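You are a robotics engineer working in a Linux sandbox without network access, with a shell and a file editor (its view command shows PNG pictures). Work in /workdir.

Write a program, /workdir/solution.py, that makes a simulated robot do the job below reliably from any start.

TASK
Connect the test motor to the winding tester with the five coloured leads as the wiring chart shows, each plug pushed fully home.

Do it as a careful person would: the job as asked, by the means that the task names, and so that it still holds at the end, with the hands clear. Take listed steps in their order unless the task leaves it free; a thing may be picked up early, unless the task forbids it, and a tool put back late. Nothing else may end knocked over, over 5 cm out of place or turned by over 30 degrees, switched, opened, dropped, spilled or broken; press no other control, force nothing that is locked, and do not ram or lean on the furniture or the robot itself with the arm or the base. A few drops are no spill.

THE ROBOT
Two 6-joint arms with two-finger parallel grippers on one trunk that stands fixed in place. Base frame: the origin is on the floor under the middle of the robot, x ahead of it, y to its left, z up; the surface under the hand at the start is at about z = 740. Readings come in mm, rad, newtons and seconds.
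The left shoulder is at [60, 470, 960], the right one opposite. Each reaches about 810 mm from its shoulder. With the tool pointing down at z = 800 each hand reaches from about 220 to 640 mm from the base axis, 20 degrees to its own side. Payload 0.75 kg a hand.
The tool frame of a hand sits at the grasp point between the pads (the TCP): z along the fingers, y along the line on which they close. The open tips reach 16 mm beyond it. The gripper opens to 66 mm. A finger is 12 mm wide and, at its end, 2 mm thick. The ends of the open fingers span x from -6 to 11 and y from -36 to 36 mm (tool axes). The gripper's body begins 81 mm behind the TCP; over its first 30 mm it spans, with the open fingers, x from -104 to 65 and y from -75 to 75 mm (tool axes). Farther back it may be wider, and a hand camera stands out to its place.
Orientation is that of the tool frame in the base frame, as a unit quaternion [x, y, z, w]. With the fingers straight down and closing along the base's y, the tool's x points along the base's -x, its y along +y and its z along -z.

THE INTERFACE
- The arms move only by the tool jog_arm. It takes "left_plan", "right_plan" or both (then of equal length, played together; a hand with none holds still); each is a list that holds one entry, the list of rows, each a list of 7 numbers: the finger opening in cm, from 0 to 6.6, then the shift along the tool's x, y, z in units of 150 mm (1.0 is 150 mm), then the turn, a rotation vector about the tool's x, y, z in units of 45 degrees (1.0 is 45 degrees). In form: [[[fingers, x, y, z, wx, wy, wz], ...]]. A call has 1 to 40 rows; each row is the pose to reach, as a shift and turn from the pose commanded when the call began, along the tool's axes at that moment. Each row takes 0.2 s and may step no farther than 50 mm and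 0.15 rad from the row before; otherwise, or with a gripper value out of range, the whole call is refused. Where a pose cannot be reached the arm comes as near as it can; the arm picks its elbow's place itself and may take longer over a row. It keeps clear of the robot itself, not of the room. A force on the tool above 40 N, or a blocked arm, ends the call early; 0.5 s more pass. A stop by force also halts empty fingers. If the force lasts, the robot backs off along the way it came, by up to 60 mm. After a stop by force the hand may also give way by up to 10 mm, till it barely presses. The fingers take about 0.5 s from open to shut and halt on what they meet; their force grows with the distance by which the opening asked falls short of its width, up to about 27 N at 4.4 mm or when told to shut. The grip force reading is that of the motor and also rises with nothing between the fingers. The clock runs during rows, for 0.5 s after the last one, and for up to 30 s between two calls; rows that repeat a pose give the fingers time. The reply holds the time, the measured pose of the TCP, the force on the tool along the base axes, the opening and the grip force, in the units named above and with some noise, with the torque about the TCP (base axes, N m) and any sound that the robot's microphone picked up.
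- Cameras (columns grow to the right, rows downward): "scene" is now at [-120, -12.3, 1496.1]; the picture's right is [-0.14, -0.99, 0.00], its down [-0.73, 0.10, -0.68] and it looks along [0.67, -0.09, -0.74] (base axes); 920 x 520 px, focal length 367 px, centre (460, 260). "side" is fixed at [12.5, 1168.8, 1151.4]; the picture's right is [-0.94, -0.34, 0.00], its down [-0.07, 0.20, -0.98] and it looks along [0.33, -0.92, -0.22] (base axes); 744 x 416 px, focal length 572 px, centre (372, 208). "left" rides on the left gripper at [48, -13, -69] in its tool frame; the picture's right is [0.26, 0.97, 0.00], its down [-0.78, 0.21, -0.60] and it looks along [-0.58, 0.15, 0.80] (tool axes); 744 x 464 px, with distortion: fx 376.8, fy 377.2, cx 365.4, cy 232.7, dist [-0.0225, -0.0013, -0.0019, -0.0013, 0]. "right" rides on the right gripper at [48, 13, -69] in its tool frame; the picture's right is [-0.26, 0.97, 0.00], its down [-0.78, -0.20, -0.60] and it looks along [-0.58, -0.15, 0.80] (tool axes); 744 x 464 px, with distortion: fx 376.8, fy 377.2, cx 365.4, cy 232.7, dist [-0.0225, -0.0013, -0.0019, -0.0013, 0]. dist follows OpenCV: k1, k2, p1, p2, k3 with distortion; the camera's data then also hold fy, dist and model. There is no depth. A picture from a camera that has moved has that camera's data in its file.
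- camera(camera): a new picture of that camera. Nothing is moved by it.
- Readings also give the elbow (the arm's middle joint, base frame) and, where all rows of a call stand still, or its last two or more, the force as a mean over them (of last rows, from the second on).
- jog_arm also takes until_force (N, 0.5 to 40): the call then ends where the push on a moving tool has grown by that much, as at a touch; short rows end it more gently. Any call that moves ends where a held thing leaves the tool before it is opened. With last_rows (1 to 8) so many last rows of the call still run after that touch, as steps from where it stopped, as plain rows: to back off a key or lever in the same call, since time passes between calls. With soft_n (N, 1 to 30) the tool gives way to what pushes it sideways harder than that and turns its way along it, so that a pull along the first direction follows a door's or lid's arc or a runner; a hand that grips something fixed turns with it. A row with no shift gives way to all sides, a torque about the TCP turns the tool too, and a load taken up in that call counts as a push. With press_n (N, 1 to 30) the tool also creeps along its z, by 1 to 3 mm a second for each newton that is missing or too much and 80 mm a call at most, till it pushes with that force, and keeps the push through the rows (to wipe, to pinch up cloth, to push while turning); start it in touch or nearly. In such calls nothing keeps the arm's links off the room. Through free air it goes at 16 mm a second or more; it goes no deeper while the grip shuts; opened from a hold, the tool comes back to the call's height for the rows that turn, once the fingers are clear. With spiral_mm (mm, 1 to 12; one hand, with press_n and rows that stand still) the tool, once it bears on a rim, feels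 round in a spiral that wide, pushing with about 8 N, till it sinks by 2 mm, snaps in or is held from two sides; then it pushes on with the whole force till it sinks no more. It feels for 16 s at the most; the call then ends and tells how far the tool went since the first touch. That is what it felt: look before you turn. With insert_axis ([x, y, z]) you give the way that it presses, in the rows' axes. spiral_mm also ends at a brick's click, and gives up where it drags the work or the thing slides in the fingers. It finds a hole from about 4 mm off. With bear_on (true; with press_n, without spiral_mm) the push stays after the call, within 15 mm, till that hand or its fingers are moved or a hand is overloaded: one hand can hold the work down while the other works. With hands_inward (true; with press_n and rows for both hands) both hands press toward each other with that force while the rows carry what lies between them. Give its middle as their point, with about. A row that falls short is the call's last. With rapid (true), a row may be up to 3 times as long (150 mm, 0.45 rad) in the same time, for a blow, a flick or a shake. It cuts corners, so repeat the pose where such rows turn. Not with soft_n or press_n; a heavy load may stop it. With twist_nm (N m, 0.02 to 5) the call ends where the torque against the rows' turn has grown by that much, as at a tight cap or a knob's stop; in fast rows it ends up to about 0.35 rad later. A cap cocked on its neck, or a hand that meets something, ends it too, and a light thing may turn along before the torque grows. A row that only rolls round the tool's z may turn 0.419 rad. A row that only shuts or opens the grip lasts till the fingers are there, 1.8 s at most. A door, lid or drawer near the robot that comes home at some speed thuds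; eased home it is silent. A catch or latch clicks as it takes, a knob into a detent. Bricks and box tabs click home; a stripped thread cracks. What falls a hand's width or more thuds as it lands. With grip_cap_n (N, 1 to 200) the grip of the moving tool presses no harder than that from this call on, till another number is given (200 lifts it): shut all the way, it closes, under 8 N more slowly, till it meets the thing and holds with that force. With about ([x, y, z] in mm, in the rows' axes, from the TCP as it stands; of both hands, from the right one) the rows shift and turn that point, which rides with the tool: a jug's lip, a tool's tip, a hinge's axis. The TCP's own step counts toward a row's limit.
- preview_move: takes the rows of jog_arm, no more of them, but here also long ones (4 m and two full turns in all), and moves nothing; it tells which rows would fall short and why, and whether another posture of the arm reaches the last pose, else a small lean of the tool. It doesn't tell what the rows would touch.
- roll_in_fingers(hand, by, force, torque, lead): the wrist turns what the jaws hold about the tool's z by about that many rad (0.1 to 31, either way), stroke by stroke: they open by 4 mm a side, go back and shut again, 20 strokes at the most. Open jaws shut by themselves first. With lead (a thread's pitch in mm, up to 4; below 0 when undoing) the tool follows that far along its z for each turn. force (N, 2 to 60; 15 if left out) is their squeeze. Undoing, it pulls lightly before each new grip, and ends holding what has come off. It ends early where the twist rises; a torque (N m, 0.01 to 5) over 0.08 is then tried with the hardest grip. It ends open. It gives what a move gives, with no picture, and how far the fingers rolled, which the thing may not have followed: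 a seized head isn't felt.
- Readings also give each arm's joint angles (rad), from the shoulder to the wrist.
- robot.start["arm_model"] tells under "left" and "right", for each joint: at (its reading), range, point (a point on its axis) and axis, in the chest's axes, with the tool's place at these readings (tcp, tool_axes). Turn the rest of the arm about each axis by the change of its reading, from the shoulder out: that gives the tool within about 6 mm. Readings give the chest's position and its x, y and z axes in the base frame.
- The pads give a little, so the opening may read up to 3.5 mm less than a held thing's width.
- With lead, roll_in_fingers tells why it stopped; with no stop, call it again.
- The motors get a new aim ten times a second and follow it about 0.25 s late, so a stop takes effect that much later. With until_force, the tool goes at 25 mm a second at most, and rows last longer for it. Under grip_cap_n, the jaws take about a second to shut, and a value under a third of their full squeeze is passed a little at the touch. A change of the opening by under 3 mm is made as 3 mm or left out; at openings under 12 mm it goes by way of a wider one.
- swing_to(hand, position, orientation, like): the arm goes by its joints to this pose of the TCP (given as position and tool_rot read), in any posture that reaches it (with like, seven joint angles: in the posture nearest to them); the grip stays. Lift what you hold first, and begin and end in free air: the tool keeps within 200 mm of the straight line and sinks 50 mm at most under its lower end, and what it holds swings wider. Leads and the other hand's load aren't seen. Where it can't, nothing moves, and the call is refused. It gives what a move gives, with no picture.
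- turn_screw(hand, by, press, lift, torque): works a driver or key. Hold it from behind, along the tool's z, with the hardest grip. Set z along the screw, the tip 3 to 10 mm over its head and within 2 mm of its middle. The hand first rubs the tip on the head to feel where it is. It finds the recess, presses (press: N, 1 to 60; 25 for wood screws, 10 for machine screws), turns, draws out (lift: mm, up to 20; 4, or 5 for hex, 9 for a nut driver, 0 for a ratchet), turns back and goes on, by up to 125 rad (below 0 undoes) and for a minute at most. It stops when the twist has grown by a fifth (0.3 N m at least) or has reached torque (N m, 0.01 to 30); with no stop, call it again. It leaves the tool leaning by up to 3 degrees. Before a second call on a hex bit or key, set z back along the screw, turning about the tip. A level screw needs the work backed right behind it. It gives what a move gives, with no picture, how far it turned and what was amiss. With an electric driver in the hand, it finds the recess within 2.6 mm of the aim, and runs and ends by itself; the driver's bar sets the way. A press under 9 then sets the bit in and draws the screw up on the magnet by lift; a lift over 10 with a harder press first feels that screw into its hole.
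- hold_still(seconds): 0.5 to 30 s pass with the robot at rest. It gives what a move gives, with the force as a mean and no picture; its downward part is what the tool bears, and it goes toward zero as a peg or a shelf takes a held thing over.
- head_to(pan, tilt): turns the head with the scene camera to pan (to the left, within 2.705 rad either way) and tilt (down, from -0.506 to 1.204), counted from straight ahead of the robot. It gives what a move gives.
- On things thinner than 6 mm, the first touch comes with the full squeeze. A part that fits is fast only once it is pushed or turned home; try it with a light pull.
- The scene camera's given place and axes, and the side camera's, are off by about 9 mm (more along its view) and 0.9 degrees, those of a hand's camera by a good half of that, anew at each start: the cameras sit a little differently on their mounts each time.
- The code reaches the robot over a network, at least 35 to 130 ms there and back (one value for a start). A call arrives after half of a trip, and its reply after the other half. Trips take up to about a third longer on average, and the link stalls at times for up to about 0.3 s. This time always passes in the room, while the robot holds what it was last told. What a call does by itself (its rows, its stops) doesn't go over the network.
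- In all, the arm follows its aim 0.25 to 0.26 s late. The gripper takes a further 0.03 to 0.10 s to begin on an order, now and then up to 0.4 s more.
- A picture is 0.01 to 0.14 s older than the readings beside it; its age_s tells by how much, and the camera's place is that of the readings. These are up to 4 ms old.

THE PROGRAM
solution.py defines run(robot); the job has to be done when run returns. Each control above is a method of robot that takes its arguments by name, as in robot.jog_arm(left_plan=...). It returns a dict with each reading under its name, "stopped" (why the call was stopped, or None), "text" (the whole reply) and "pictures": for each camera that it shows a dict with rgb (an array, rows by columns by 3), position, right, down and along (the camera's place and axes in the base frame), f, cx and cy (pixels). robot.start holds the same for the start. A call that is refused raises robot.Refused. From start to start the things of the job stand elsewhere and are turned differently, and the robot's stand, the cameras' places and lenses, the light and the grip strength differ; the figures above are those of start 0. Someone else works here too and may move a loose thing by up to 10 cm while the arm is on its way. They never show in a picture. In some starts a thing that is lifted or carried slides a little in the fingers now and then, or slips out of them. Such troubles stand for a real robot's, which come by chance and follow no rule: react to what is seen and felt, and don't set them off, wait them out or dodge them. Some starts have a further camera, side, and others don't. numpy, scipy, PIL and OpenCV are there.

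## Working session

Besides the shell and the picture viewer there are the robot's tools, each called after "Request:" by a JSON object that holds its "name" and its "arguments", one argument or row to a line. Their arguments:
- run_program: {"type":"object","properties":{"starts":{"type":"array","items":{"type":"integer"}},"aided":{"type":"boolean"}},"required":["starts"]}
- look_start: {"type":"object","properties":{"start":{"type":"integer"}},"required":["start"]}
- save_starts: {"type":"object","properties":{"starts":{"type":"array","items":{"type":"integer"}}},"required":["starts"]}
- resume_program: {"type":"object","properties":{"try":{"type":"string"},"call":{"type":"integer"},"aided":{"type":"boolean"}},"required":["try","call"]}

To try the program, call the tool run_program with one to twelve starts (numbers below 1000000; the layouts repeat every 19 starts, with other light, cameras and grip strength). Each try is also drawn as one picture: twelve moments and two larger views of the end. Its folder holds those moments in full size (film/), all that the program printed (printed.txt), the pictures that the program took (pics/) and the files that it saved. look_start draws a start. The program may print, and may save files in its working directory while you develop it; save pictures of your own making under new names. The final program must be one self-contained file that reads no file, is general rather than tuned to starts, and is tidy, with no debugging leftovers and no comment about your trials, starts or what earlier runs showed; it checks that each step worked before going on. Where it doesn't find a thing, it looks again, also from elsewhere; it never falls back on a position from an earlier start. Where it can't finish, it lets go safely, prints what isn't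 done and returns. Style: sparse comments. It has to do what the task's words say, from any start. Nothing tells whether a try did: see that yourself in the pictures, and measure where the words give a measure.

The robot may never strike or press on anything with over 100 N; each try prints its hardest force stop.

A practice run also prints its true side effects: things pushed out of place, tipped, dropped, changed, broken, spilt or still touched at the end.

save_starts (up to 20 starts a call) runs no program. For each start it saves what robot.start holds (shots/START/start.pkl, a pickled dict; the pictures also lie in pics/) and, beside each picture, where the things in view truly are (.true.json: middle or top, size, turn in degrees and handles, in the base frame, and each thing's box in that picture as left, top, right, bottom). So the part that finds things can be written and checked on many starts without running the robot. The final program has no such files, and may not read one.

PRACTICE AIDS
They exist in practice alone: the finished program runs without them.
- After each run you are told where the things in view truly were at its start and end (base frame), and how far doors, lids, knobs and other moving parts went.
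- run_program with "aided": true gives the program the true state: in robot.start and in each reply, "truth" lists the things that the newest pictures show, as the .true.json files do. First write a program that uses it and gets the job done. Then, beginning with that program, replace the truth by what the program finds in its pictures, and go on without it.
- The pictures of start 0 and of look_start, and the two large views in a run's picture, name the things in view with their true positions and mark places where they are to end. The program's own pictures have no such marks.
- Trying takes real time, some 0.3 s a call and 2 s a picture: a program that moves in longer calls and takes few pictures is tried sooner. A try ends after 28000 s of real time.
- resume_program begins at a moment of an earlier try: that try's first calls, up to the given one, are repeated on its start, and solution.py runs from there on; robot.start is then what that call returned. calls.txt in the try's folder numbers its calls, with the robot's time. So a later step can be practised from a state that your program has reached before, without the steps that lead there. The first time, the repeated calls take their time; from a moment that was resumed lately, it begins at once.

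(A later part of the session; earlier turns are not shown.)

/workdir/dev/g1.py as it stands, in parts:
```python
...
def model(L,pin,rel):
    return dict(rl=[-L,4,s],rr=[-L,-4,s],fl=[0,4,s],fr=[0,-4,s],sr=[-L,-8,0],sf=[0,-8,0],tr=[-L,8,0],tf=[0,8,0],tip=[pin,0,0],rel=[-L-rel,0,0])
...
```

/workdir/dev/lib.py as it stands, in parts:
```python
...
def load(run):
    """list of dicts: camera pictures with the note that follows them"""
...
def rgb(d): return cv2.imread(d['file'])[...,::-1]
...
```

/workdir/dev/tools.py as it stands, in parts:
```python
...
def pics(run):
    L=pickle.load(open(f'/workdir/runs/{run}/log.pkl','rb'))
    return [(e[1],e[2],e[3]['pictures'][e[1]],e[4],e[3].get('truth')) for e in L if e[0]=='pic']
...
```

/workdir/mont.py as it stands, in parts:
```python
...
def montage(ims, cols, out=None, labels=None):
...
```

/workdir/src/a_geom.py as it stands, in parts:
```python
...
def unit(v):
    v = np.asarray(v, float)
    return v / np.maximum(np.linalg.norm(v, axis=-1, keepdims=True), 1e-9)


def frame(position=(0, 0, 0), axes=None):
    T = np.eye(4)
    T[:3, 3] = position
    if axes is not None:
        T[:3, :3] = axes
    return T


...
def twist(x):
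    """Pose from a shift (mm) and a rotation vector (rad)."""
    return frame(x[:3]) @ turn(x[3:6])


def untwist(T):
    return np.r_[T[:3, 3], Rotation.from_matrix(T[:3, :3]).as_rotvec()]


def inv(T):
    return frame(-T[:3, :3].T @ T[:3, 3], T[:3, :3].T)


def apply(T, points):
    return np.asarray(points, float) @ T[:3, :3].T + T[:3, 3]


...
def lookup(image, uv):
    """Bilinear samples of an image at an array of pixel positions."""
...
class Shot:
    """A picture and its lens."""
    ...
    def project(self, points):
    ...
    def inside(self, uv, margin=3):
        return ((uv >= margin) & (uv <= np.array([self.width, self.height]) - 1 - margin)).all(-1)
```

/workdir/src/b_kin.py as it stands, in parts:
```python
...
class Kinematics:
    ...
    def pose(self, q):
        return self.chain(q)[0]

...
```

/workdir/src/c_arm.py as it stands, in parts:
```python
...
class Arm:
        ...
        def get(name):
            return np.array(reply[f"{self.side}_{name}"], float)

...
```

View /workdir/view/a.png

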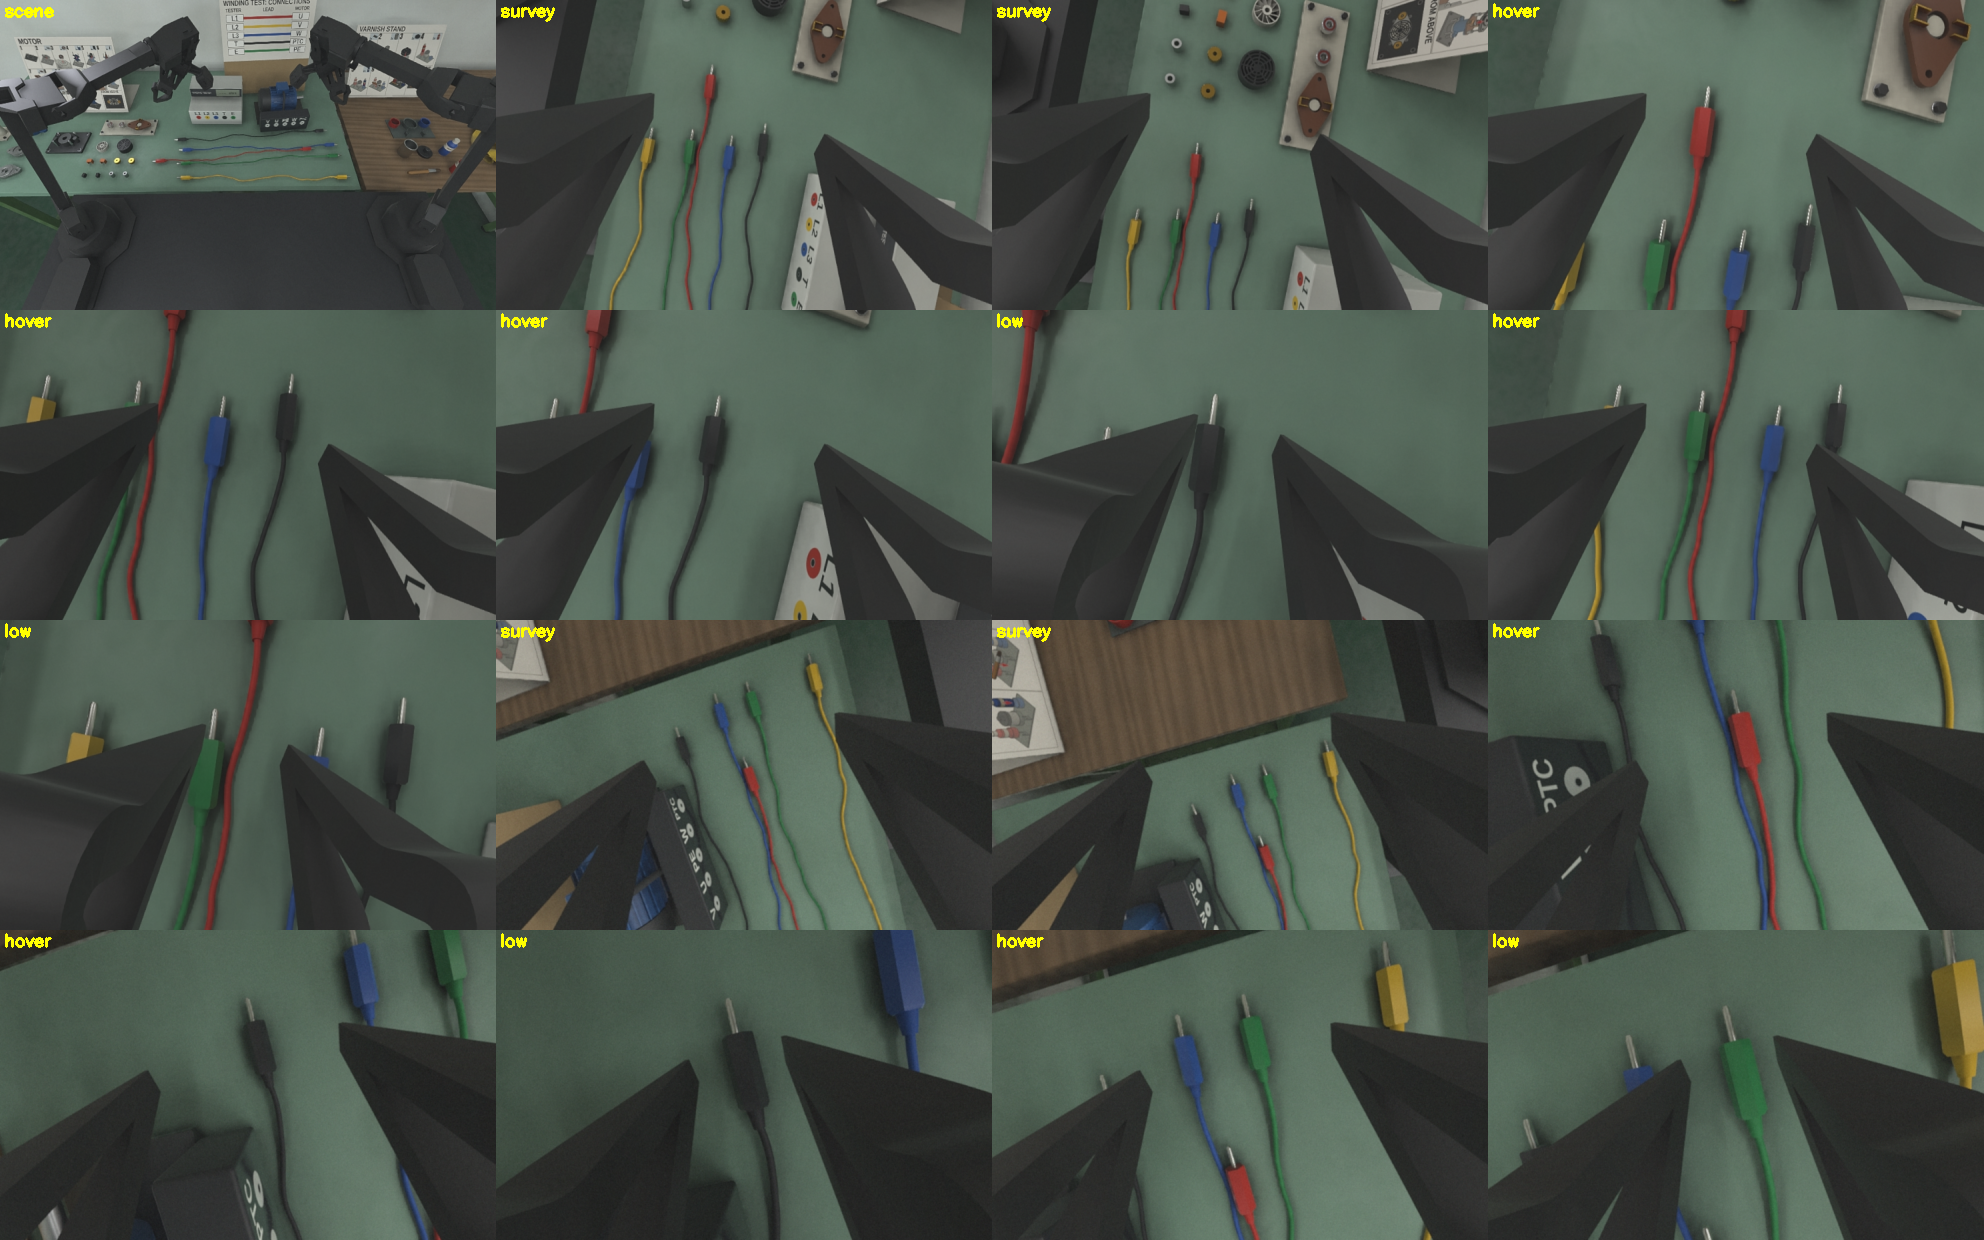

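Request:
{"name": "run_program", "arguments": {
  "starts": [1,2,3,5,6,7,8,9,10],
  "aided": true
}}

```text
start 1: the program ran to its end; ended at 28 s after 33 calls; force stops 0; side effects: none; picture: runs/010_start1/film.png
truly, at the start (base frame, mm): red test lead middle [336.0, 92.0, 743.0]; red plug middle [322.0, 407.0, 747.0], turned -6.0 degrees; red plug middle [366.0, -224.0, 747.0], turned 4.0 degrees; yellow test lead middle [266.0, -58.0, 743.0]; yellow plug middle [267.0, 263.0, 747.0], turned 0.0 degrees; yellow plug middle [265.0, -378.0, 747.0], turned 0.0 degrees; blue test lead middle [425.0, 2.0, 743.0]; blue plug middle [404.0, 322.0, 747.0], turned 4.0 degrees; blue plug middle [445.0, -318.0, 747.0], turned 4.0 degrees; black test lead middle [471.0, -17.0, 743.0]; black plug middle [458.0, 303.0, 747.0], turned 2.0 degrees; black plug middle [484.0, -338.0, 747.0], turned 2.0 degrees; green test lead middle [318.0, 12.0, 744.0]; green plug middle [352.0, 326.0, 747.0], turned -9.0 degrees; green plug middle [321.0, -305.0, 747.0], turned -2.0 degrees; test motor middle [628.0, -156.0, 810.0], turned -104.0 degrees
truly, at the end (base frame, mm): red test lead middle [336.0, 92.0, 743.0]; red plug middle [322.0, 407.0, 747.0], turned -6.0 degrees; red plug middle [366.0, -224.0, 747.0], turned 4.0 degrees; yellow test lead middle [266.0, -58.0, 743.0]; yellow plug middle [267.0, 263.0, 747.0], turned 0.0 degrees; yellow plug middle [265.0, -378.0, 747.0], turned 0.0 degrees; blue test lead middle [425.0, 2.0, 743.0]; blue plug middle [404.0, 322.0, 747.0], turned 4.0 degrees; blue plug middle [445.0, -318.0, 747.0], turned 4.0 degrees; black test lead middle [471.0, -17.0, 743.0]; black plug middle [458.0, 303.0, 747.0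], turned 2.0 degrees; black plug middle [484.0, -338.0, 747.0], turned 2.0 degrees; green test lead middle [318.0, 12.0, 744.0]; green plug middle [352.0, 326.0, 747.0], turned -9.0 degrees; green plug middle [321.0, -305.0, 747.0], turned -2.0 degrees; winding tester middle [600.0, 147.0, 802.0], turned -85.0 degrees
4.5487410548835325e-05 [ 0.78  0.26  1.29 -0.42  1.97 -0.88] [ -4.67  -5.25 -15.43  -6.77   3.78  -7.39] 2.1 head pan, tilt: [0.138, 0.897]
4.5402525401751684e-05 [ 0.78  0.26  1.29 -0.42  1.97 -0.88] [  6.08  -7.07 -14.67  -6.56   4.26  -6.28] 4.0 head pan, tilt: [0.138, 0.897]

start 2: the program ran to its end; ended at 32 s after 35 calls; force stops 0; side effects: none; picture: runs/010_start2/film.png
truly, at the start (base frame, mm): red test lead middle [362.0, 147.0, 743.0]; red plug middle [343.0, 467.0, 747.0], turned 3.0 degrees; red plug middle [382.0, -173.0, 747.0], turned 3.0 degrees; yellow test lead middle [257.0, -1.0, 743.0]; yellow plug middle [257.0, 320.0, 747.0], turned 0.0 degrees; yellow plug middle [257.0, -321.0, 747.0], turned 0.0 degrees; blue test lead middle [437.0, 100.0, 743.0]; blue plug middle [429.0, 420.0, 747.0], turned 1.0 degrees; blue plug middle [445.0, -220.0, 747.0], turned 1.0 degrees; black test lead middle [483.0, 5.0, 743.0]; black plug middle [500.0, 325.0, 747.0], turned -3.0 degrees; black plug middle [466.0, -315.0, 747.0], turned -3.0 degrees; green test lead middle [317.0, 110.0, 743.0]; green plug middle [306.0, 430.0, 747.0], turned 2.0 degrees; green plug middle [329.0, -210.0, 747.0], turned 2.0 degrees; winding tester middle [637.0, 184.0, 802.0], turned -85.0 degrees
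truly, at the end (base frame, mm): red test lead middle [362.0, 147.0, 743.0]; red plug middle [343.0, 467.0, 747.0], turned 3.0 degrees; red plug middle [382.0, -173.0, 747.0], turned 3.0 degrees; yellow test lead middle [257.0, -1.0, 743.0]; yellow plug middle [257.0, 320.0, 747.0], turned 0.0 degrees; yellow plug middle [257.0, -321.0, 747.0], turned 0.0 degrees; blue test lead middle [437.0, 100.0, 743.0]; blue plug middle [429.0, 420.0, 747.0], turned 1.0 degrees; blue plug middle [445.0, -220.0, 747.0], turned 1.0 degrees; black test lead middle [483.0, 5.0, 743.0]; black plug middle [500.0, 325.0, 747.0], turned -3.0 degrees; black plug middle [466.0, -315.0, 747.0], turned -3.0 degrees; green test lead middle [317.0, 110.0, 743.0]; green plug middle [306.0, 430.0, 747.0], turned 2.0 degrees; green plug middle [329.0, -210.0, 747.0], turned 2.0 degrees; winding tester middle [637.0, 184.0, 802.0], turned -85.0 degrees
4.5840725585838606e-05 [ 0.78  0.26  1.29 -0.42  1.97 -0.88] [  4.13  -6.39 -17.93  -4.97   4.87  -6.98] 2.1 head pan, tilt: [0.019, 0.981]
4.552911716422048e-05 [ 0.78  0.26  1.29 -0.42  1.97 -0.88] [ -4.18 -29.62   1.38  -6.61   4.68  -8.92] 4.2 head pan, tilt: [0.019, 0.981]

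start 3: the program ran to its end; ended at 31 s after 37 calls; force stops 0; side effects: none; picture: runs/010_start3/film.png
truly, at the start (base frame, mm): red test lead middle [381.0, 121.0, 743.0]; red plug middle [402.0, 441.0, 747.0], turned -4.0 degrees; red plug middle [360.0, -199.0, 747.0], turned -4.0 degrees; yellow test lead middle [289.0, 95.0, 743.0]; yellow plug middle [302.0, 415.0, 747.0], turned -2.0 degrees; yellow plug middle [275.0, -225.0, 747.0], turned -2.0 degrees; blue test lead middle [411.0, 3.0, 743.0]; blue plug middle [408.0, 324.0, 747.0], turned 0.0 degrees; blue plug middle [413.0, -317.0, 747.0], turned 0.0 degrees; black test lead middle [474.0, 45.0, 743.0]; black plug middle [465.0, 365.0, 747.0], turned 2.0 degrees; black plug middle [484.0, -276.0, 747.0], turned 2.0 degrees; green test lead middle [310.0, 13.0, 743.0]; green plug middle [340.0, 332.0, 747.0], turned -5.0 degrees; green plug middle [280.0, -306.0, 747.0], turned -5.0 degrees; test motor middle [595.0, -103.0, 810.0], turned -89.0 degrees
truly, at the end (base frame, mm): red test lead middle [381.0, 121.0, 743.0]; red plug middle [402.0, 441.0, 747.0], turned -4.0 degrees; red plug middle [360.0, -199.0, 747.0], turned -4.0 degrees; yellow test lead middle [289.0, 95.0, 743.0]; yellow plug middle [302.0, 415.0, 747.0], turned -2.0 degrees; yellow plug middle [275.0, -225.0, 747.0], turned -2.0 degrees; blue test lead middle [411.0, 3.0, 743.0]; blue plug middle [408.0, 324.0, 747.0], turned 0.0 degrees; blue plug middle [413.0, -317.0, 747.0], turned 0.0 degrees; black test lead middle [474.0, 45.0, 743.0]; black plug middle [465.0, 365.0, 747.0], turned 2.0 degrees; black plug middle [484.0, -276.0, 747.0], turned 2.0 degrees; green test lead middle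 [310.0, 13.0, 743.0]; green plug middle [340.0, 332.0, 747.0], turned -5.0 degrees; green plug middle [280.0, -306.0, 747.0], turned -5.0 degrees; winding tester middle [618.0, 220.0, 802.0], turned -98.0 degrees
4.550395392093685e-05 [ 0.78  0.26  1.29 -0.42  1.97 -0.88] [  5.73  -5.45 -20.36  -6.66   3.03  -5.2 ] 1.8 head pan, tilt: [0.105, 0.866]
4.553018903228582e-05 [ 0.78  0.26  1.29 -0.42  1.97 -0.88] [ -6.7  -25.29  -5.82  -3.46   8.34  -7.  ] 3.9 head pan, tilt: [0.105, 0.866]

start 5: the program ran to its end; ended at 30 s after 37 calls; force stops 0; side effects: none; picture: runs/010_start5/film.png
truly, at the start (base frame, mm): red test lead middle [387.0, 9.0, 743.0]; red plug middle [384.0, 330.0, 747.0], turned 1.0 degrees; red plug middle [390.0, -311.0, 747.0], turned 1.0 degrees; yellow test lead middle [299.0, 4.0, 743.0]; yellow plug middle [301.0, 324.0, 747.0], turned 0.0 degrees; yellow plug middle [296.0, -317.0, 747.0], turned 0.0 degrees; blue test lead middle [443.0, 14.0, 743.0]; blue plug middle [436.0, 335.0, 747.0], turned 1.0 degrees; blue plug middle [450.0, -306.0, 747.0], turned 1.0 degrees; black test lead middle [503.0, -39.0, 743.0]; black plug middle [490.0, 282.0, 747.0], turned 2.0 degrees; black plug middle [515.0, -359.0, 747.0], turned 2.0 degrees; green test lead middle [337.0, -33.0, 743.0]; green plug middle [341.0, 288.0, 747.0], turned -1.0 degrees; green plug middle [334.0, -353.0, 747.0], turned -1.0 degrees; winding tester middle [630.0, 145.0, 802.0], turned -79.0 degrees
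truly, at the end (base frame, mm): red test lead middle [387.0, 9.0, 743.0]; red plug middle [384.0, 330.0, 747.0], turned 1.0 degrees; red plug middle [390.0, -311.0, 747.0], turned 1.0 degrees; yellow test lead middle [299.0, 4.0, 743.0]; yellow plug middle [301.0, 324.0, 747.0], turned 0.0 degrees; yellow plug middle [296.0, -317.0, 747.0], turned 0.0 degrees; blue test lead middle [443.0, 14.0, 743.0]; blue plug middle [436.0, 335.0, 747.0], turned 1.0 degrees; blue plug middle [450.0, -306.0, 747.0], turned 1.0 degrees; black test lead middle [503.0, -39.0, 743.0]; black plug middle [490.0, 282.0, 747.0], turned 2.0 degrees; black plug middle [515.0, -359.0, 747.0], turned 2.0 degrees; green test lead middle [337.0, -33.0, 743.0]; green plug middle [341.0, 288.0, 747.0], turned -1.0 degrees; green plug middle [334.0, -353.0, 747.0], turned -1.0 degrees; test motor middle [618.0, -144.0, 810.0], turned -74.0 degrees
4.548894792564746e-05 [ 0.78  0.26  1.29 -0.42  1.97 -0.88] [ -6.6   -6.01 -15.1   -5.28   4.48  -9.54] 2.1 head pan, tilt: [0.129, 0.864]
4.552684828576181e-05 [ 0.78  0.26  1.29 -0.42  1.97 -0.88] [ -4.68  -6.22 -16.62  -6.18   5.73  -9.87] 4.2 head pan, tilt: [0.129, 0.864]

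start 6: the program ran to its end; ended at 33 s after 35 calls; force stops 0; side effects: none; picture: runs/010_start6/film.png
truly, at the start (base frame, mm): red test lead middle [393.0, 68.0, 743.0]; red plug middle [411.0, 388.0, 747.0], turned -5.0 degrees; red plug middle [379.0, -252.0, 747.0], turned -3.0 degrees; yellow test lead middle [287.0, -50.0, 743.0]; yellow plug middle [225.0, 260.0, 747.0], turned 24.0 degrees; yellow plug middle [292.0, -370.0, 747.0], turned -3.0 degrees; blue test lead middle [419.0, -40.0, 743.0]; blue plug middle [481.0, 272.0, 748.0], turned -21.0 degrees; blue plug middle [416.0, -360.0, 747.0], turned 1.0 degrees; black test lead middle [478.0, -39.0, 743.0]; black plug middle [458.0, 281.0, 747.0], turned 4.0 degrees; black plug middle [497.0, -359.0, 747.0], turned 3.0 degrees; green test lead middle [320.0, 41.0, 743.0]; green plug middle [306.0, 359.0, 747.0], turned 2.0 degrees; green plug middle [332.0, -277.0, 747.0], turned 3.0 degrees; test motor middle [642.0, -159.0, 810.0], turned -84.0 degrees
truly, at the end (base frame, mm): red test lead middle [393.0, 68.0, 743.0]; red plug middle [411.0, 388.0, 747.0], turned -5.0 degrees; red plug middle [379.0, -252.0, 747.0], turned -3.0 degrees; yellow test lead middle [287.0, -50.0, 743.0]; yellow plug middle [225.0, 260.0, 747.0], turned 24.0 degrees; yellow plug middle [292.0, -370.0, 747.0], turned -3.0 degrees; blue test lead middle [419.0, -40.0, 743.0]; blue plug middle [481.0, 272.0, 748.0], turned -21.0 degrees; blue plug middle [416.0, -360.0, 747.0], turned 1.0 degrees; black test lead middle [478.0, -39.0, 743.0]; black plug middle [458.0, 281.0, 747.0], turned 4.0 degrees; black plug middle [497.0, -359.0, 747.0], turned 3.0 degrees; green test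 lead middle [320.0, 41.0, 743.0]; green plug middle [306.0, 359.0, 747.0], turned 2.0 degrees; green plug middle [332.0, -277.0, 747.0], turned 3.0 degrees; thumb nut middle [355.0, 500.0, 747.0], turned -90.0 degrees
4.5599032156551356e-05 [ 0.78  0.26  1.29 -0.42  1.97 -0.88] [ -3.26  -8.44 -15.21  -5.51   2.69  -8.3 ] 2.1 head pan, tilt: [-0.066, 0.981]
4.557450985067179e-05 [ 0.78  0.26  1.29 -0.42  1.97 -0.88] [ -5.44  -5.72 -17.    -7.16   6.83  -7.93] 4.2 head pan, tilt: [-0.066, 0.981]

start 7: the program ran to its end; ended at 29 s after 33 calls; force stops 0; side effects: none; picture: runs/010_start7/film.png
truly, at the start (base frame, mm): red test lead middle [362.0, 47.0, 743.0]; red plug middle [412.0, 364.0, 747.0], turned -9.0 degrees; red plug middle [311.0, -269.0, 747.0], turned -9.0 degrees; yellow test lead middle [279.0, -112.0, 743.0]; yellow plug middle [270.0, 202.0, 747.0], turned 6.0 degrees; yellow plug middle [284.0, -428.0, 747.0], turned -12.0 degrees; blue test lead middle [419.0, -50.0, 743.0]; blue plug middle [430.0, 271.0, 747.0], turned -2.0 degrees; blue plug middle [408.0, -370.0, 747.0], turned -2.0 degrees; black test lead middle [468.0, 7.0, 743.0]; black plug middle [475.0, 328.0, 747.0], turned -1.0 degrees; black plug middle [462.0, -313.0, 747.0], turned -1.0 degrees; green test lead middle [291.0, -9.0, 744.0]; green plug middle [294.0, 306.0, 747.0], turned -1.0 degrees; green plug middle [258.0, -321.0, 747.0], turned -9.0 degrees; test motor middle [608.0, -203.0, 810.0], turned -95.0 degrees
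truly, at the end (base frame, mm): red test lead middle [362.0, 47.0, 743.0]; red plug middle [412.0, 364.0, 747.0], turned -9.0 degrees; red plug middle [311.0, -269.0, 747.0], turned -9.0 degrees; yellow test lead middle [279.0, -112.0, 743.0]; yellow plug middle [270.0, 202.0, 747.0], turned 6.0 degrees; yellow plug middle [284.0, -428.0, 747.0], turned -12.0 degrees; blue test lead middle [419.0, -50.0, 743.0]; blue plug middle [430.0, 271.0, 747.0], turned -2.0 degrees; blue plug middle [408.0, -370.0, 747.0], turned -2.0 degrees; black test lead middle [468.0, 7.0, 743.0]; black plug middle [475.0, 328.0, 747.0], turned -1.0 degrees; black plug middle [462.0, -313.0, 747.0], turned -1.0 degrees; green test lead middle [291.0, -9.0, 744.0]; green plug middle [294.0, 306.0, 747.0], turned -1.0 degrees; green plug middle [258.0, -321.0, 747.0], turned -9.0 degrees; thumb nut middle [355.0, 450.0, 747.0], turned -90.0 degrees
4.541284528541062e-05 [ 0.78  0.26  1.29 -0.42  1.97 -0.88] [ -3.35 -26.69  -1.26  -6.95   7.5   -5.17] 2.1 head pan, tilt: [-0.019, 0.775]
4.564835576912998e-05 [ 0.78  0.26  1.29 -0.42  1.97 -0.88] [ -3.43  -5.27 -16.98  -4.79   4.9   -6.21] 4.2 head pan, tilt: [-0.019, 0.775]

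start 8: the program ran to its end; ended at 34 s after 37 calls; force stops 0; side effects: none; picture: runs/010_start8/film.png
truly, at the start (base frame, mm): red test lead middle [449.0, 174.0, 743.0]; red plug middle [502.0, 489.0, 747.0], turned -11.0 degrees; red plug middle [389.0, -139.0, 747.0], turned -14.0 degrees; yellow test lead middle [296.0, 60.0, 743.0]; yellow plug middle [372.0, 363.0, 747.0], turned -32.0 degrees; yellow plug middle [289.0, -259.0, 747.0], turned -2.0 degrees; blue test lead middle [484.0, 67.0, 743.0]; blue plug middle [446.0, 385.0, 747.0], turned 7.0 degrees; blue plug middle [521.0, -251.0, 747.0], turned 7.0 degrees; black test lead middle [425.0, 92.0, 743.0]; black plug middle [406.0, 411.0, 747.0], turned 9.0 degrees; black plug middle [459.0, -224.0, 747.0], turned 3.0 degrees; green test lead middle [302.0, 196.0, 743.0]; green plug middle [289.0, 513.0, 747.0], turned -2.0 degrees; green plug middle [323.0, -122.0, 747.0], turned 5.0 degrees; test motor middle [600.0, -27.0, 810.0], turned -88.0 degrees
truly, at the end (base frame, mm): red test lead middle [449.0, 174.0, 743.0]; red plug middle [502.0, 489.0, 747.0], turned -11.0 degrees; red plug middle [389.0, -139.0, 747.0], turned -14.0 degrees; yellow test lead middle [296.0, 60.0, 743.0]; yellow plug middle [372.0, 363.0, 747.0], turned -32.0 degrees; yellow plug middle [289.0, -259.0, 747.0], turned -2.0 degrees; blue test lead middle [484.0, 67.0, 743.0]; blue plug middle [446.0, 385.0, 747.0], turned 7.0 degrees; blue plug middle [521.0, -251.0, 747.0], turned 7.0 degrees; black test lead middle [425.0, 92.0, 743.0]; black plug middle [406.0, 411.0, 747.0], turned 9.0 degrees; black plug middle [459.0, -224.0, 747.0], turned 3.0 degrees; green test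 lead middle [302.0, 196.0, 743.0]; green plug middle [289.0, 513.0, 747.0], turned -2.0 degrees; green plug middle [323.0, -122.0, 747.0], turned 5.0 degrees; winding tester middle [603.0, 252.0, 802.0], turned -96.0 degrees
4.5579598995440256e-05 [ 0.78  0.26  1.29 -0.42  1.97 -0.88] [ -3.61  -3.19 -21.81  -4.95   9.34  -7.39] 2.1 head pan, tilt: [0.25, 0.759]
4.536289547845036e-05 [ 0.78  0.26  1.29 -0.42  1.97 -0.88] [ -5.58 -28.04  -2.07  -6.1    5.06  -8.78] 4.3 head pan, tilt: [0.25, 0.759]

start 9: the program ran to its end; ended at 33 s after 39 calls; force stops 0; side effects: none; picture: runs/010_start9/film.png
truly, at the start (base frame, mm): red test lead middle [380.0, 67.0, 743.0]; red plug middle [377.0, 387.0, 747.0], turned 0.0 degrees; red plug middle [401.0, -253.0, 749.0], turned 9.0 degrees; yellow test lead middle [279.0, -29.0, 743.0]; yellow plug middle [297.0, 291.0, 747.0], turned -3.0 degrees; yellow plug middle [261.0, -349.0, 747.0], turned -3.0 degrees; blue test lead middle [413.0, -66.0, 743.0]; blue plug middle [411.0, 254.0, 747.0], turned 0.0 degrees; blue plug middle [415.0, -387.0, 747.0], turned 0.0 degrees; black test lead middle [481.0, -48.0, 743.0]; black plug middle [473.0, 272.0, 747.0], turned 1.0 degrees; black plug middle [489.0, -369.0, 747.0], turned 1.0 degrees; green test lead middle [362.0, -62.0, 743.0]; green plug middle [355.0, 258.0, 747.0], turned 1.0 degrees; green plug middle [370.0, -383.0, 747.0], turned 2.0 degrees; test motor middle [631.0, -120.0, 810.0], turned -87.0 degrees
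truly, at the end (base frame, mm): red test lead middle [380.0, 67.0, 743.0]; red plug middle [377.0, 387.0, 747.0], turned 0.0 degrees; red plug middle [401.0, -253.0, 749.0], turned 9.0 degrees; yellow test lead middle [279.0, -29.0, 743.0]; yellow plug middle [297.0, 291.0, 747.0], turned -3.0 degrees; yellow plug middle [261.0, -349.0, 747.0], turned -3.0 degrees; blue test lead middle [413.0, -66.0, 743.0]; blue plug middle [411.0, 254.0, 747.0], turned 0.0 degrees; blue plug middle [415.0, -387.0, 747.0], turned 0.0 degrees; black test lead middle [481.0, -48.0, 743.0]; black plug middle [473.0, 272.0, 747.0], turned 1.0 degrees; black plug middle [489.0, -369.0, 747.0], turned 1.0 degrees; green test lead middle [362.0, -62.0, 743.0]; green plug middle [355.0, 258.0, 747.0], turned 1.0 degrees; green plug middle [370.0, -383.0, 747.0], turned 2.0 degrees; thumb nut middle [355.0, 500.0, 747.0], turned -90.0 degrees
4.567257088009907e-05 [ 0.78  0.26  1.29 -0.42  1.97 -0.88] [ -4.97  -6.3  -16.12  -7.07   5.41  -8.54] 2.1 head pan, tilt: [-0.131, 0.845]
4.5573395829336944e-05 [ 0.78  0.26  1.29 -0.42  1.97 -0.88] [ -4.75  -7.41 -15.54  -6.72   5.23  -8.39] 4.2 head pan, tilt: [-0.131, 0.845]

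start 10: the program ran to its end; ended at 30 s after 33 calls; force stops 0; side effects: none; picture: runs/010_start10/film.png
truly, at the start (base frame, mm): red test lead middle [468.0, 85.0, 743.0]; red plug middle [508.0, 401.0, 747.0], turned -10.0 degrees; red plug middle [457.0, -235.0, 747.0], turned -1.0 degrees; yellow test lead middle [292.0, -60.0, 744.0]; yellow plug middle [372.0, 246.0, 748.0], turned -25.0 degrees; yellow plug middle [283.0, -379.0, 747.0], turned 1.0 degrees; blue test lead middle [352.0, 62.0, 743.0]; blue plug middle [342.0, 382.0, 747.0], turned 2.0 degrees; blue plug middle [362.0, -258.0, 747.0], turned 2.0 degrees; black test lead middle [498.0, -42.0, 744.0]; black plug middle [467.0, 276.0, 747.0], turned 2.0 degrees; black plug middle [535.0, -360.0, 747.0], turned 6.0 degrees; green test lead middle [284.0, 66.0, 743.0]; green plug middle [264.0, 381.0, 747.0], turned 2.0 degrees; green plug middle [306.0, -251.0, 747.0], turned 5.0 degrees; test motor middle [645.0, -191.0, 810.0], turned -94.0 degrees
truly, at the end (base frame, mm): red test lead middle [468.0, 85.0, 743.0]; red plug middle [508.0, 401.0, 747.0], turned -10.0 degrees; red plug middle [457.0, -235.0, 747.0], turned -1.0 degrees; yellow test lead middle [292.0, -60.0, 744.0]; yellow plug middle [372.0, 246.0, 748.0], turned -25.0 degrees; yellow plug middle [283.0, -379.0, 747.0], turned 1.0 degrees; blue test lead middle [352.0, 62.0, 743.0]; blue plug middle [342.0, 382.0, 747.0], turned 2.0 degrees; blue plug middle [362.0, -258.0, 747.0], turned 2.0 degrees; black test lead middle [498.0, -42.0, 744.0]; black plug middle [467.0, 276.0, 747.0], turned 2.0 degrees; black plug middle [535.0, -360.0, 747.0], turned 6.0 degrees; green test lead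 middle [284.0, 66.0, 743.0]; green plug middle [264.0, 381.0, 747.0], turned 2.0 degrees; green plug middle [306.0, -251.0, 747.0], turned 5.0 degrees; thumb nut middle [355.0, 500.0, 747.0], turned -90.0 degrees
4.5451653697671225e-05 [ 0.78  0.26  1.29 -0.42  1.97 -0.88] [ -6.04  -5.5  -15.94  -4.8    6.07  -7.79] 2.1 head pan, tilt: [0.23, 0.812]
4.5479733103628296e-05 [ 0.78  0.26  1.29 -0.42  1.97 -0.88] [ -3.51 -27.16  -2.33  -8.53   6.27  -6.59] 4.2 head pan, tilt: [0.23, 0.812]
```

```bash
cd /workdir
cat > src/d_edges.py <<'EOF'
def outline(corners, spacing):
    """Points and tangents along straight edges, given as pairs of ends."""
    points, tangents = [], []
    for a, b in np.asarray(corners, float):
        count = max(1, int(round(np.linalg.norm(b - a) / spacing)))
        points.append(a + np.outer((np.arange(count) + 0.5) / count, b - a))
        tangents.append(np.tile(unit(b - a), (count, 1)))
    return np.vstack(points), np.vstack(tangents)


def find_edges(shot, uv, normal, reach, want):
    """Offset (px) and strength of the best edge along each normal.

    want is the expected step in log colour along the normal; a zero row accepts any step."""
    steps = np.arange(-reach - 1.5, reach + 1.6, 0.5)
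    along = normal[:, None, None, ::-1] * [1, -1] * np.array([-1.5, 0, 1.5])[:, None]
    profile = lookup(shot.image, uv[:, None, None] + steps[:, None, None] * normal[:, None, None] + along).mean(2)
    slope = profile[:, 4:] - profile[:, :-4]
    slope /= np.percentile(profile, 50, axis=1, keepdims=True) * 0.5 + np.percentile(profile, 90, axis=1, keepdims=True) * 0.5 + 8
    signed = np.einsum("nsc,nc->ns", slope, unit(want))
    strength = np.where(want.any(1)[:, None], signed, np.linalg.norm(slope, axis=2))
    left, middle, right = strength[:, :-2], strength[:, 1:-1], strength[:, 2:]
    steps = steps[3:-3]
    merit = np.where((middle >= left) & (middle > right), middle, 0) * np.exp(-0.5 * (steps / reach) ** 2)
    pick = np.arange(len(uv)), merit.argmax(1)
    bend = np.maximum(2 * middle - left - right, 1e-6)[pick]
    offset = steps[pick[1]] + np.clip(0.25 * (right - left)[pick] / bend, -0.25, 0.25)
    return offset, np.where(merit[pick] > 0, middle[pick], 0)


class Fit:
    """A model's pose in a camera, drawn to the edges in a picture from a guess with known spread.

    model(eye) gives the points, tangents, expected colour steps and weights of the edges seen from eye."""

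    def __init__(self, shot, model, guess, spread, reaches, hidden=None, start=None):
        spread = np.asarray(spread, float)
        trust = np.linalg.inv(spread if spread.ndim == 2 else np.diag(spread ** 2))
        self.pose = guess if start is None else start
        self.spread, self.share, self.count = np.linalg.inv(trust), 0.0, 0
        for reach in reaches:
            points, tangents, want, weight = model(inv(self.pose)[:3, 3])
            uv = shot.project(apply(self.pose, points))
            keep = shot.inside(uv, reach + 3)
            if hidden is not None:
                keep &= lookup(hidden, uv) == 0
            if keep.sum() < 8:
                return
            points, tangents, want, weight, uv = points[keep], tangents[keep], want[keep], weight[keep], uv[keep]
            normal = unit(shot.project(apply(self.pose, points + 0.1 * tangents)) - uv)[:, ::-1] * [1, -1]
            offset, strength = find_edges(shot, uv, normal, reach, want)
            target = uv + offset[:, None] * normal
            weight = weight * np.clip((strength - 0.03) / 0.2, 0, 1)
            for width in np.geomspace(0.6 * reach, max(0.6, 0.2 * reach), 4):
                seen = apply(self.pose, points)
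                miss = ((target - shot.project(seen)) * normal).sum(1)
                pull = normal * shot.focal / seen[:, 2:]
                pull = np.c_[pull, -(pull * seen[:, :2]).sum(1) / seen[:, 2]] @ self.pose[:3, :3]
                J = np.c_[pull, np.cross(points, pull)]
                w = weight / (1 + (miss / width) ** 2) ** 2 / (1.5 * width) ** 2
                self.spread = np.linalg.inv(J.T @ (w[:, None] * J) + trust)
                self.pose = self.pose @ twist(self.spread @ (J.T @ (w * miss) - trust @ untwist(inv(guess) @ self.pose)))
            self.points, self.target, self.miss = points, target, miss
            self.good = (np.abs(miss) < 1.2) & (strength > 0.08)
            self.share, self.count = float(self.good.mean()), int(self.good.sum())
EOF
cat > dev/g6.py <<'EOF'
from lib import *
P=pics('002_start0')
R=np.array([[0.2554,0.9668,0],[-0.775,0.205,-0.598],[-0.578,0.152,0.802]]).T; R=Rot.from_matrix(R).as_matrix()
obs={(65.9,-1):dict(T=[(255,134.7),(0,176)],E=[(260,136.3),(257.3,170)],B=[(257.3,170),(127,464)]),
(65.9,1):dict(T=[(501.5,194.2),(744,322)],E=[(498,193.3),(482.5,221.5)],B=[(482.5,221.5),(537,464)]),
(30.1,-1):dict(T=[(325,151),(135,208)],E=[(329.6,152.7),(322.5,185)],B=[(322.5,185),(231,464)]),
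(30.1,1):dict(T=[(441.5,180),(640,305)],E=[(437.5,179),(425.3,208.5)],B=[(425.3,208.5),(462,464)])}
data=[]
for (g,s),d in obs.items():
    sh=Shot(P[9 if g>60 else 12][2])
    for n,(a,b) in d.items():
        a,b=np.array(a),np.array(b); L=np.linalg.norm(b-a); t=(b-a)/L
        uv=a+np.outer(np.linspace(4,min(L-4,130),14),t); nr=np.tile(t[::-1]*[1,-1],(14,1))
        o,st=find_edges(sh,uv,nr,5,np.zeros((14,3))); data.append((g,s,n,uv+o[:,None]*nr)); 
def ends(x):
    return dict(T=[(x[0],x[1],16),(x[2],x[3],-20)],E=[(5,x[9],16),(-5,x[9],16+x[8])],B=[(x[4],x[5],16),(x[6],x[7],-20)])
def f(x):
    r=[];C=frame(x[10:13],Rot.from_rotvec([x[13],0,x[14]]).as_matrix()@R); E=ends(x)
    for g,s,n,uv in data:
        e=np.array(E[n],float); e[:,1]=s*(e[:,1]+g/2); e=apply(inv(C),e); nn=unit(np.cross(*e))
        ray=np.c_[cv2.undistortPoints(uv[:,None].copy(),K,D)[:,0],np.ones(len(uv))]
        r.append(ray@nn*377)
    return np.r_[np.concatenate(r),(x[0]-5)*30,x[9]*3,x[13:15]*100]
r=least_squares(f,np.r_[5,1.3,12,12,-5,0,-15,0,0,0,47.7,-17.7,-75,0,0],loss='soft_l1',f_scale=0.3)
print(ends(r.x.round(2)),r.x[10:13],np.degrees(r.x[13:])); print(np.sqrt((r.fun[:-4].reshape(-1,14)**2).mean(1)))
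EOF
cd dev && python3 g6.py
```

```text
{'T': [(np.float64(5.0), np.float64(1.79), 16), (np.float64(12.42), np.float64(17.43), -20)], 'E': [(5, np.float64(-0.2), 16), (-5, np.float64(-0.2), np.float64(15.83))], 'B': [(np.float64(-4.71), np.float64(-0.25), 16), (np.float64(-17.43), np.float64(3.33), -20)]} [ 47.99 -16.52 -74.79] [-0.    0.18]
[0.14 0.13 0.86 0.95 0.07 0.25 0.06 0.22 0.07 0.12 1.12 0.13]
```

```bash
cd /workdir && cat > src/e_hand.py <<'EOF'
# One finger in tool axes, y counted from half the opening: the edges of its end, and hulls of its blade and shoulder.
FINGER_EDGES = [[(5, 1.8, 16), (10, 12.3, -8)], [(-4.8, 0, 16), (5, 0, 16)], [(-13, 2.1, -8), (-4.8, 0, 16)]]
FINGER_HULLS = [
    [(5, 0, 16), (5, 1.8, 16), (-4.8, 0, 16), (-4.8, 1.8, 16), (15.2, 5.8, -37), (15.8, 24.5, -37), (-30, 7, -56), (-30, 30, -56)],
    [(x, y, z) for x, z in ((15, -37), (21, -41), (26, -47), (27.5, -55), (24, -66), (0, -66)) for y in (6.5, 26)],
]


class Eye:
    """A hand's camera, placed on the hand by where it sees the fingertips."""

    def __init__(self, arm):
        self.arm = arm
        self.mount = None

    def look(self):
        return self.adopt(self.arm.robot.camera(camera=self.arm.side)["pictures"][self.arm.side])

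    def adopt(self, picture):
        shot = Shot(picture)
        if self.mount is None:
            self.calibrate(shot)
        shot.pose = self.arm.pose @ self.mount
        shot.fingers = self.fingers(shot)
        return shot

    def finger_points(self, points):
        points = np.asarray(points, float) + [0, self.arm.gap / 2, 0]
        return points, points * [1, -1, 1]

    def calibrate(self, shot):
        near, far = self.finger_points(FINGER_EDGES)
        points, tangents = outline(np.vstack([near, far[:, ::-1]]), 1.5)
        given = inv(shot.pose) @ self.arm.pose
        uv = shot.project(apply(given, points))
        normal = unit(shot.project(apply(given, points + tangents)) - uv)[:, ::-1] * [1, -1]
        shifts = np.mgrid[-12:12.1:1.2, -12:12.1:1.2, -16:16.1:2].reshape(3, -1).T
        uv = shot.project(apply(given, points[::2]) + shifts[:, None])
        light = np.log(shot.image.mean(2) + 8)
        step = lookup(light, uv + 4 * normal[::2]) - lookup(light, uv - 4 * normal[::2])
        start = frame(shifts[np.clip(step, -0.4, 0.4).mean(1).argmax()]) @ given
        edges = points, tangents, np.ones((len(points), 3)), np.ones(len(points))
        self.fit = Fit(shot, lambda eye: edges, given, [6, 6, 6, 0.008, 0.008, 0.008], (6, 4, 3), start=start)
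        self.mount = inv(self.fit.pose)

    def fingers(self, shot):
        mask = np.zeros((shot.height, shot.width), np.uint8)
        for hull in FINGER_HULLS:
            for points in self.finger_points(hull):
                seen = apply(inv(self.mount), points)
                uv = seen[:, :2] / np.maximum(seen[:, 2:], 3) * shot.focal + shot.centre
                cv2.fillConvexPoly(mask, cv2.convexHull(np.round(uv).astype(np.int32)), 255)
        return cv2.dilate(mask, np.ones((7, 7), np.uint8))
EOF
cat >> dev/lib.py <<'EOF'
class FakeArm:
    def __init__(s,side): s.side=side; s.sign=1 if side=='left' else -1
def hand_shots(run):
    st,L,P=load(run); eyes={s:Eye(FakeArm(s)) for s in('left','right')}
    for p in P:
        if p['cam'] in eyes:
            e=eyes[p['cam']]; r=p['reading']; c=p['cam']
            e.arm.pose=p.get('pose',frame(r[c+'_position'],Rot.from_quat(r[c+'_tool_rot']).as_matrix())); e.arm.gap=r[c+'_finger_gap']
            yield p,e,e.adopt(dict(p,rgb=rgb(p)))
def runs_of(*pre): return sorted([f.split('/')[-1] for q in pre for f in glob.glob(f'/workdir/runs/{q}_start*')],key=lambda s:int(s.split('start')[1]))
def bgr(shot,g=0.7): return np.ascontiguousarray((255*(np.clip(shot.image[...,::-1],0,255)/255)**g).astype(np.uint8))
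def draw_fit(im,shot,fit,s=1,o=(0,0)):
    uv=shot.project(apply(fit.pose,fit.points))
    for p,g in zip(uv,fit.good):
        cv2.circle(im,tuple(np.round(((p-o+.5)*s-.5)*16).astype(int)),14,(0,255,255) if g else (0,0,255),-1,cv2.LINE_AA,4)
    return im
def zoom(shot,c,w,h,s,fit=None,g=0.7):
    x=int(np.clip(c[0]-w//2,0,shot.width-w)); y=int(np.clip(c[1]-h//2,0,shot.height-h))
    im=cv2.resize(bgr(shot,g)[y:y+h,x:x+w],None,fx=s,fy=s,interpolation=cv2.INTER_CUBIC)
    for f in (fit if isinstance(fit,list) else [fit]):
        if f is not None and hasattr(f,'points'): draw_fit(im,shot,f,s,(x,y))
    return im
EOF
cat > dev/t1.py <<'EOF'
from lib import *
import time
ims=[]
for run in runs_of('009','010'):
    seen=set()
    for p,e,sh in hand_shots(run):
        k=(p['cam'],p['tag'])
        if k in seen: continue
        seen.add(k)
        m=e.mount.copy()
        if p['tag']=='survey': print(run,p['cam'],m[:3,3],round(e.fit.share,2),end=' | ')
        else:
            e2=Eye(e.arm); s2=e2.adopt(dict(p,rgb=rgb(p))); print(untwist(e2.mount@inv(m))[:3].round(1),round(e2.fit.share,2),end='\n' if p['tag']=='low' else ' | ')
        if p['tag']=='low' and len(ims)<9:
            im=bgr(sh); cv2.drawContours(im,cv2.findContours(sh.fingers,cv2.RETR_LIST,cv2.CHAIN_APPROX_NONE)[0],-1,(0,0,255),1); ims.append(cv2.resize(im,(620,387)))
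montage(ims,3,'../view/a.png')
EOF
cd dev && python3 t1.py
```

```text
009_start0 left [ 48.14 -16.42 -75.37] 0.94 | [ 0.  -0.1 -0. ] 0.99 | [ 0.2 -0.1 -0.3] 0.99
009_start0 right [ 51.44   7.41 -79.72] 0.93 | [0.  0.  0.1] 1.0 | [-0.   0.   0.2] 1.0
010_start1 left [ 45.63  -6.45 -68.65] 0.99 | [ 0.  0. -0.] 1.0 | [-0.   0.1  0.1] 0.95
010_start1 right [ 45.09  13.32 -62.54] 0.95 | [ 0. -0.  0.] 1.0 | [-0.1  0.   0.2] 1.0
010_start2 left [ 37.15 -11.58 -59.66] 0.89 | [ 0.   0.1 -0. ] 1.0 | [-0.1  0.1  0.3] 0.99
010_start2 right [ 41.81  10.4  -60.49] 0.89 | [-0.  -0.   0.1] 1.0 | [-0.1 -0.1  0.3] 1.0
010_start3 left [ 41.57  -7.06 -65.88] 0.79 | [-0.  -0.  -0.1] 0.96 | [-0.   0.1 -0. ] 1.0
010_start3 right [ 35.99  16.41 -65.91] 0.55 | [-1.5 -2.   4.2] 0.44 | [-0.7 -5.5  0.3] 0.69
009_start4 left [ 47.44 -13.31 -68.79] 1.0 | [ 0.  0. -0.] 1.0 | [-0.2  0.1  0.4] 1.0
009_start4 right [ 43.29  12.24 -58.78] 0.94 | [ 0. -0. -0.] 0.85 | [-0.1 -0.   0.3] 1.0
010_start5 left [ 42.46 -11.2  -67.31] 0.88 | [ 0. -0. -0.] 0.99 | [ 0.1 -0.  -0.3] 1.0
010_start5 right [ 37.12  14.15 -61.19] 0.93 | [ 0. -0.  0.] 0.92 | [ 0.1  0.1 -0.2] 1.0
010_start6 left [ 40.59 -11.3  -68.55] 0.99 | [ 0. -0. -0.] 1.0 | [-0.1  0.1  0.3] 0.99
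010_start6 right [ 44.52  12.86 -67.31] 1.0 | [ 0. -0. -0.] 0.98 | [-0.2 -0.1  0.6] 0.99
010_start7 left [ 44.93 -16.39 -72.  ] 0.99 | [0. 0. 0.] 0.94 | [ 0.1 -0.  -0.1] 1.0
010_start7 right [ 44.6    9.58 -74.16] 0.92 | [0. 0. 0.] 1.0 | [ 0.1  0.  -0.1] 1.0
010_start8 left [ 42.11  -9.51 -62.75] 0.93 | [ 0.  0. -0.] 1.0 | [-0.1  0.1  0.2] 1.0
010_start8 right [ 44.14  13.39 -69.49] 0.99 | [ 0.  0. -0.] 0.96 | [-0.1 -0.   0.4] 1.0
010_start9 left [ 46.7  -16.62 -69.75] 1.0 | [ 0.  0. -0.] 1.0 | [ 0.1 -0.1 -0.1] 1.0
010_start9 right [ 42.98   6.54 -67.33] 0.95 | [-0.  -0.   0.1] 0.98 | [ 0.1  0.  -0.1] 1.0
010_start10 left [ 45.34 -11.68 -72.52] 0.94 | [-0. -0.  0.] 0.98 | [-0.1  0.1  0.3] 1.0
010_start10 right [ 41.01  17.65 -72.89] 1.0 | [ 0.1 -0.  -0.1] 0.99 | [-0.1 -0.1  0.4] 1.0
```

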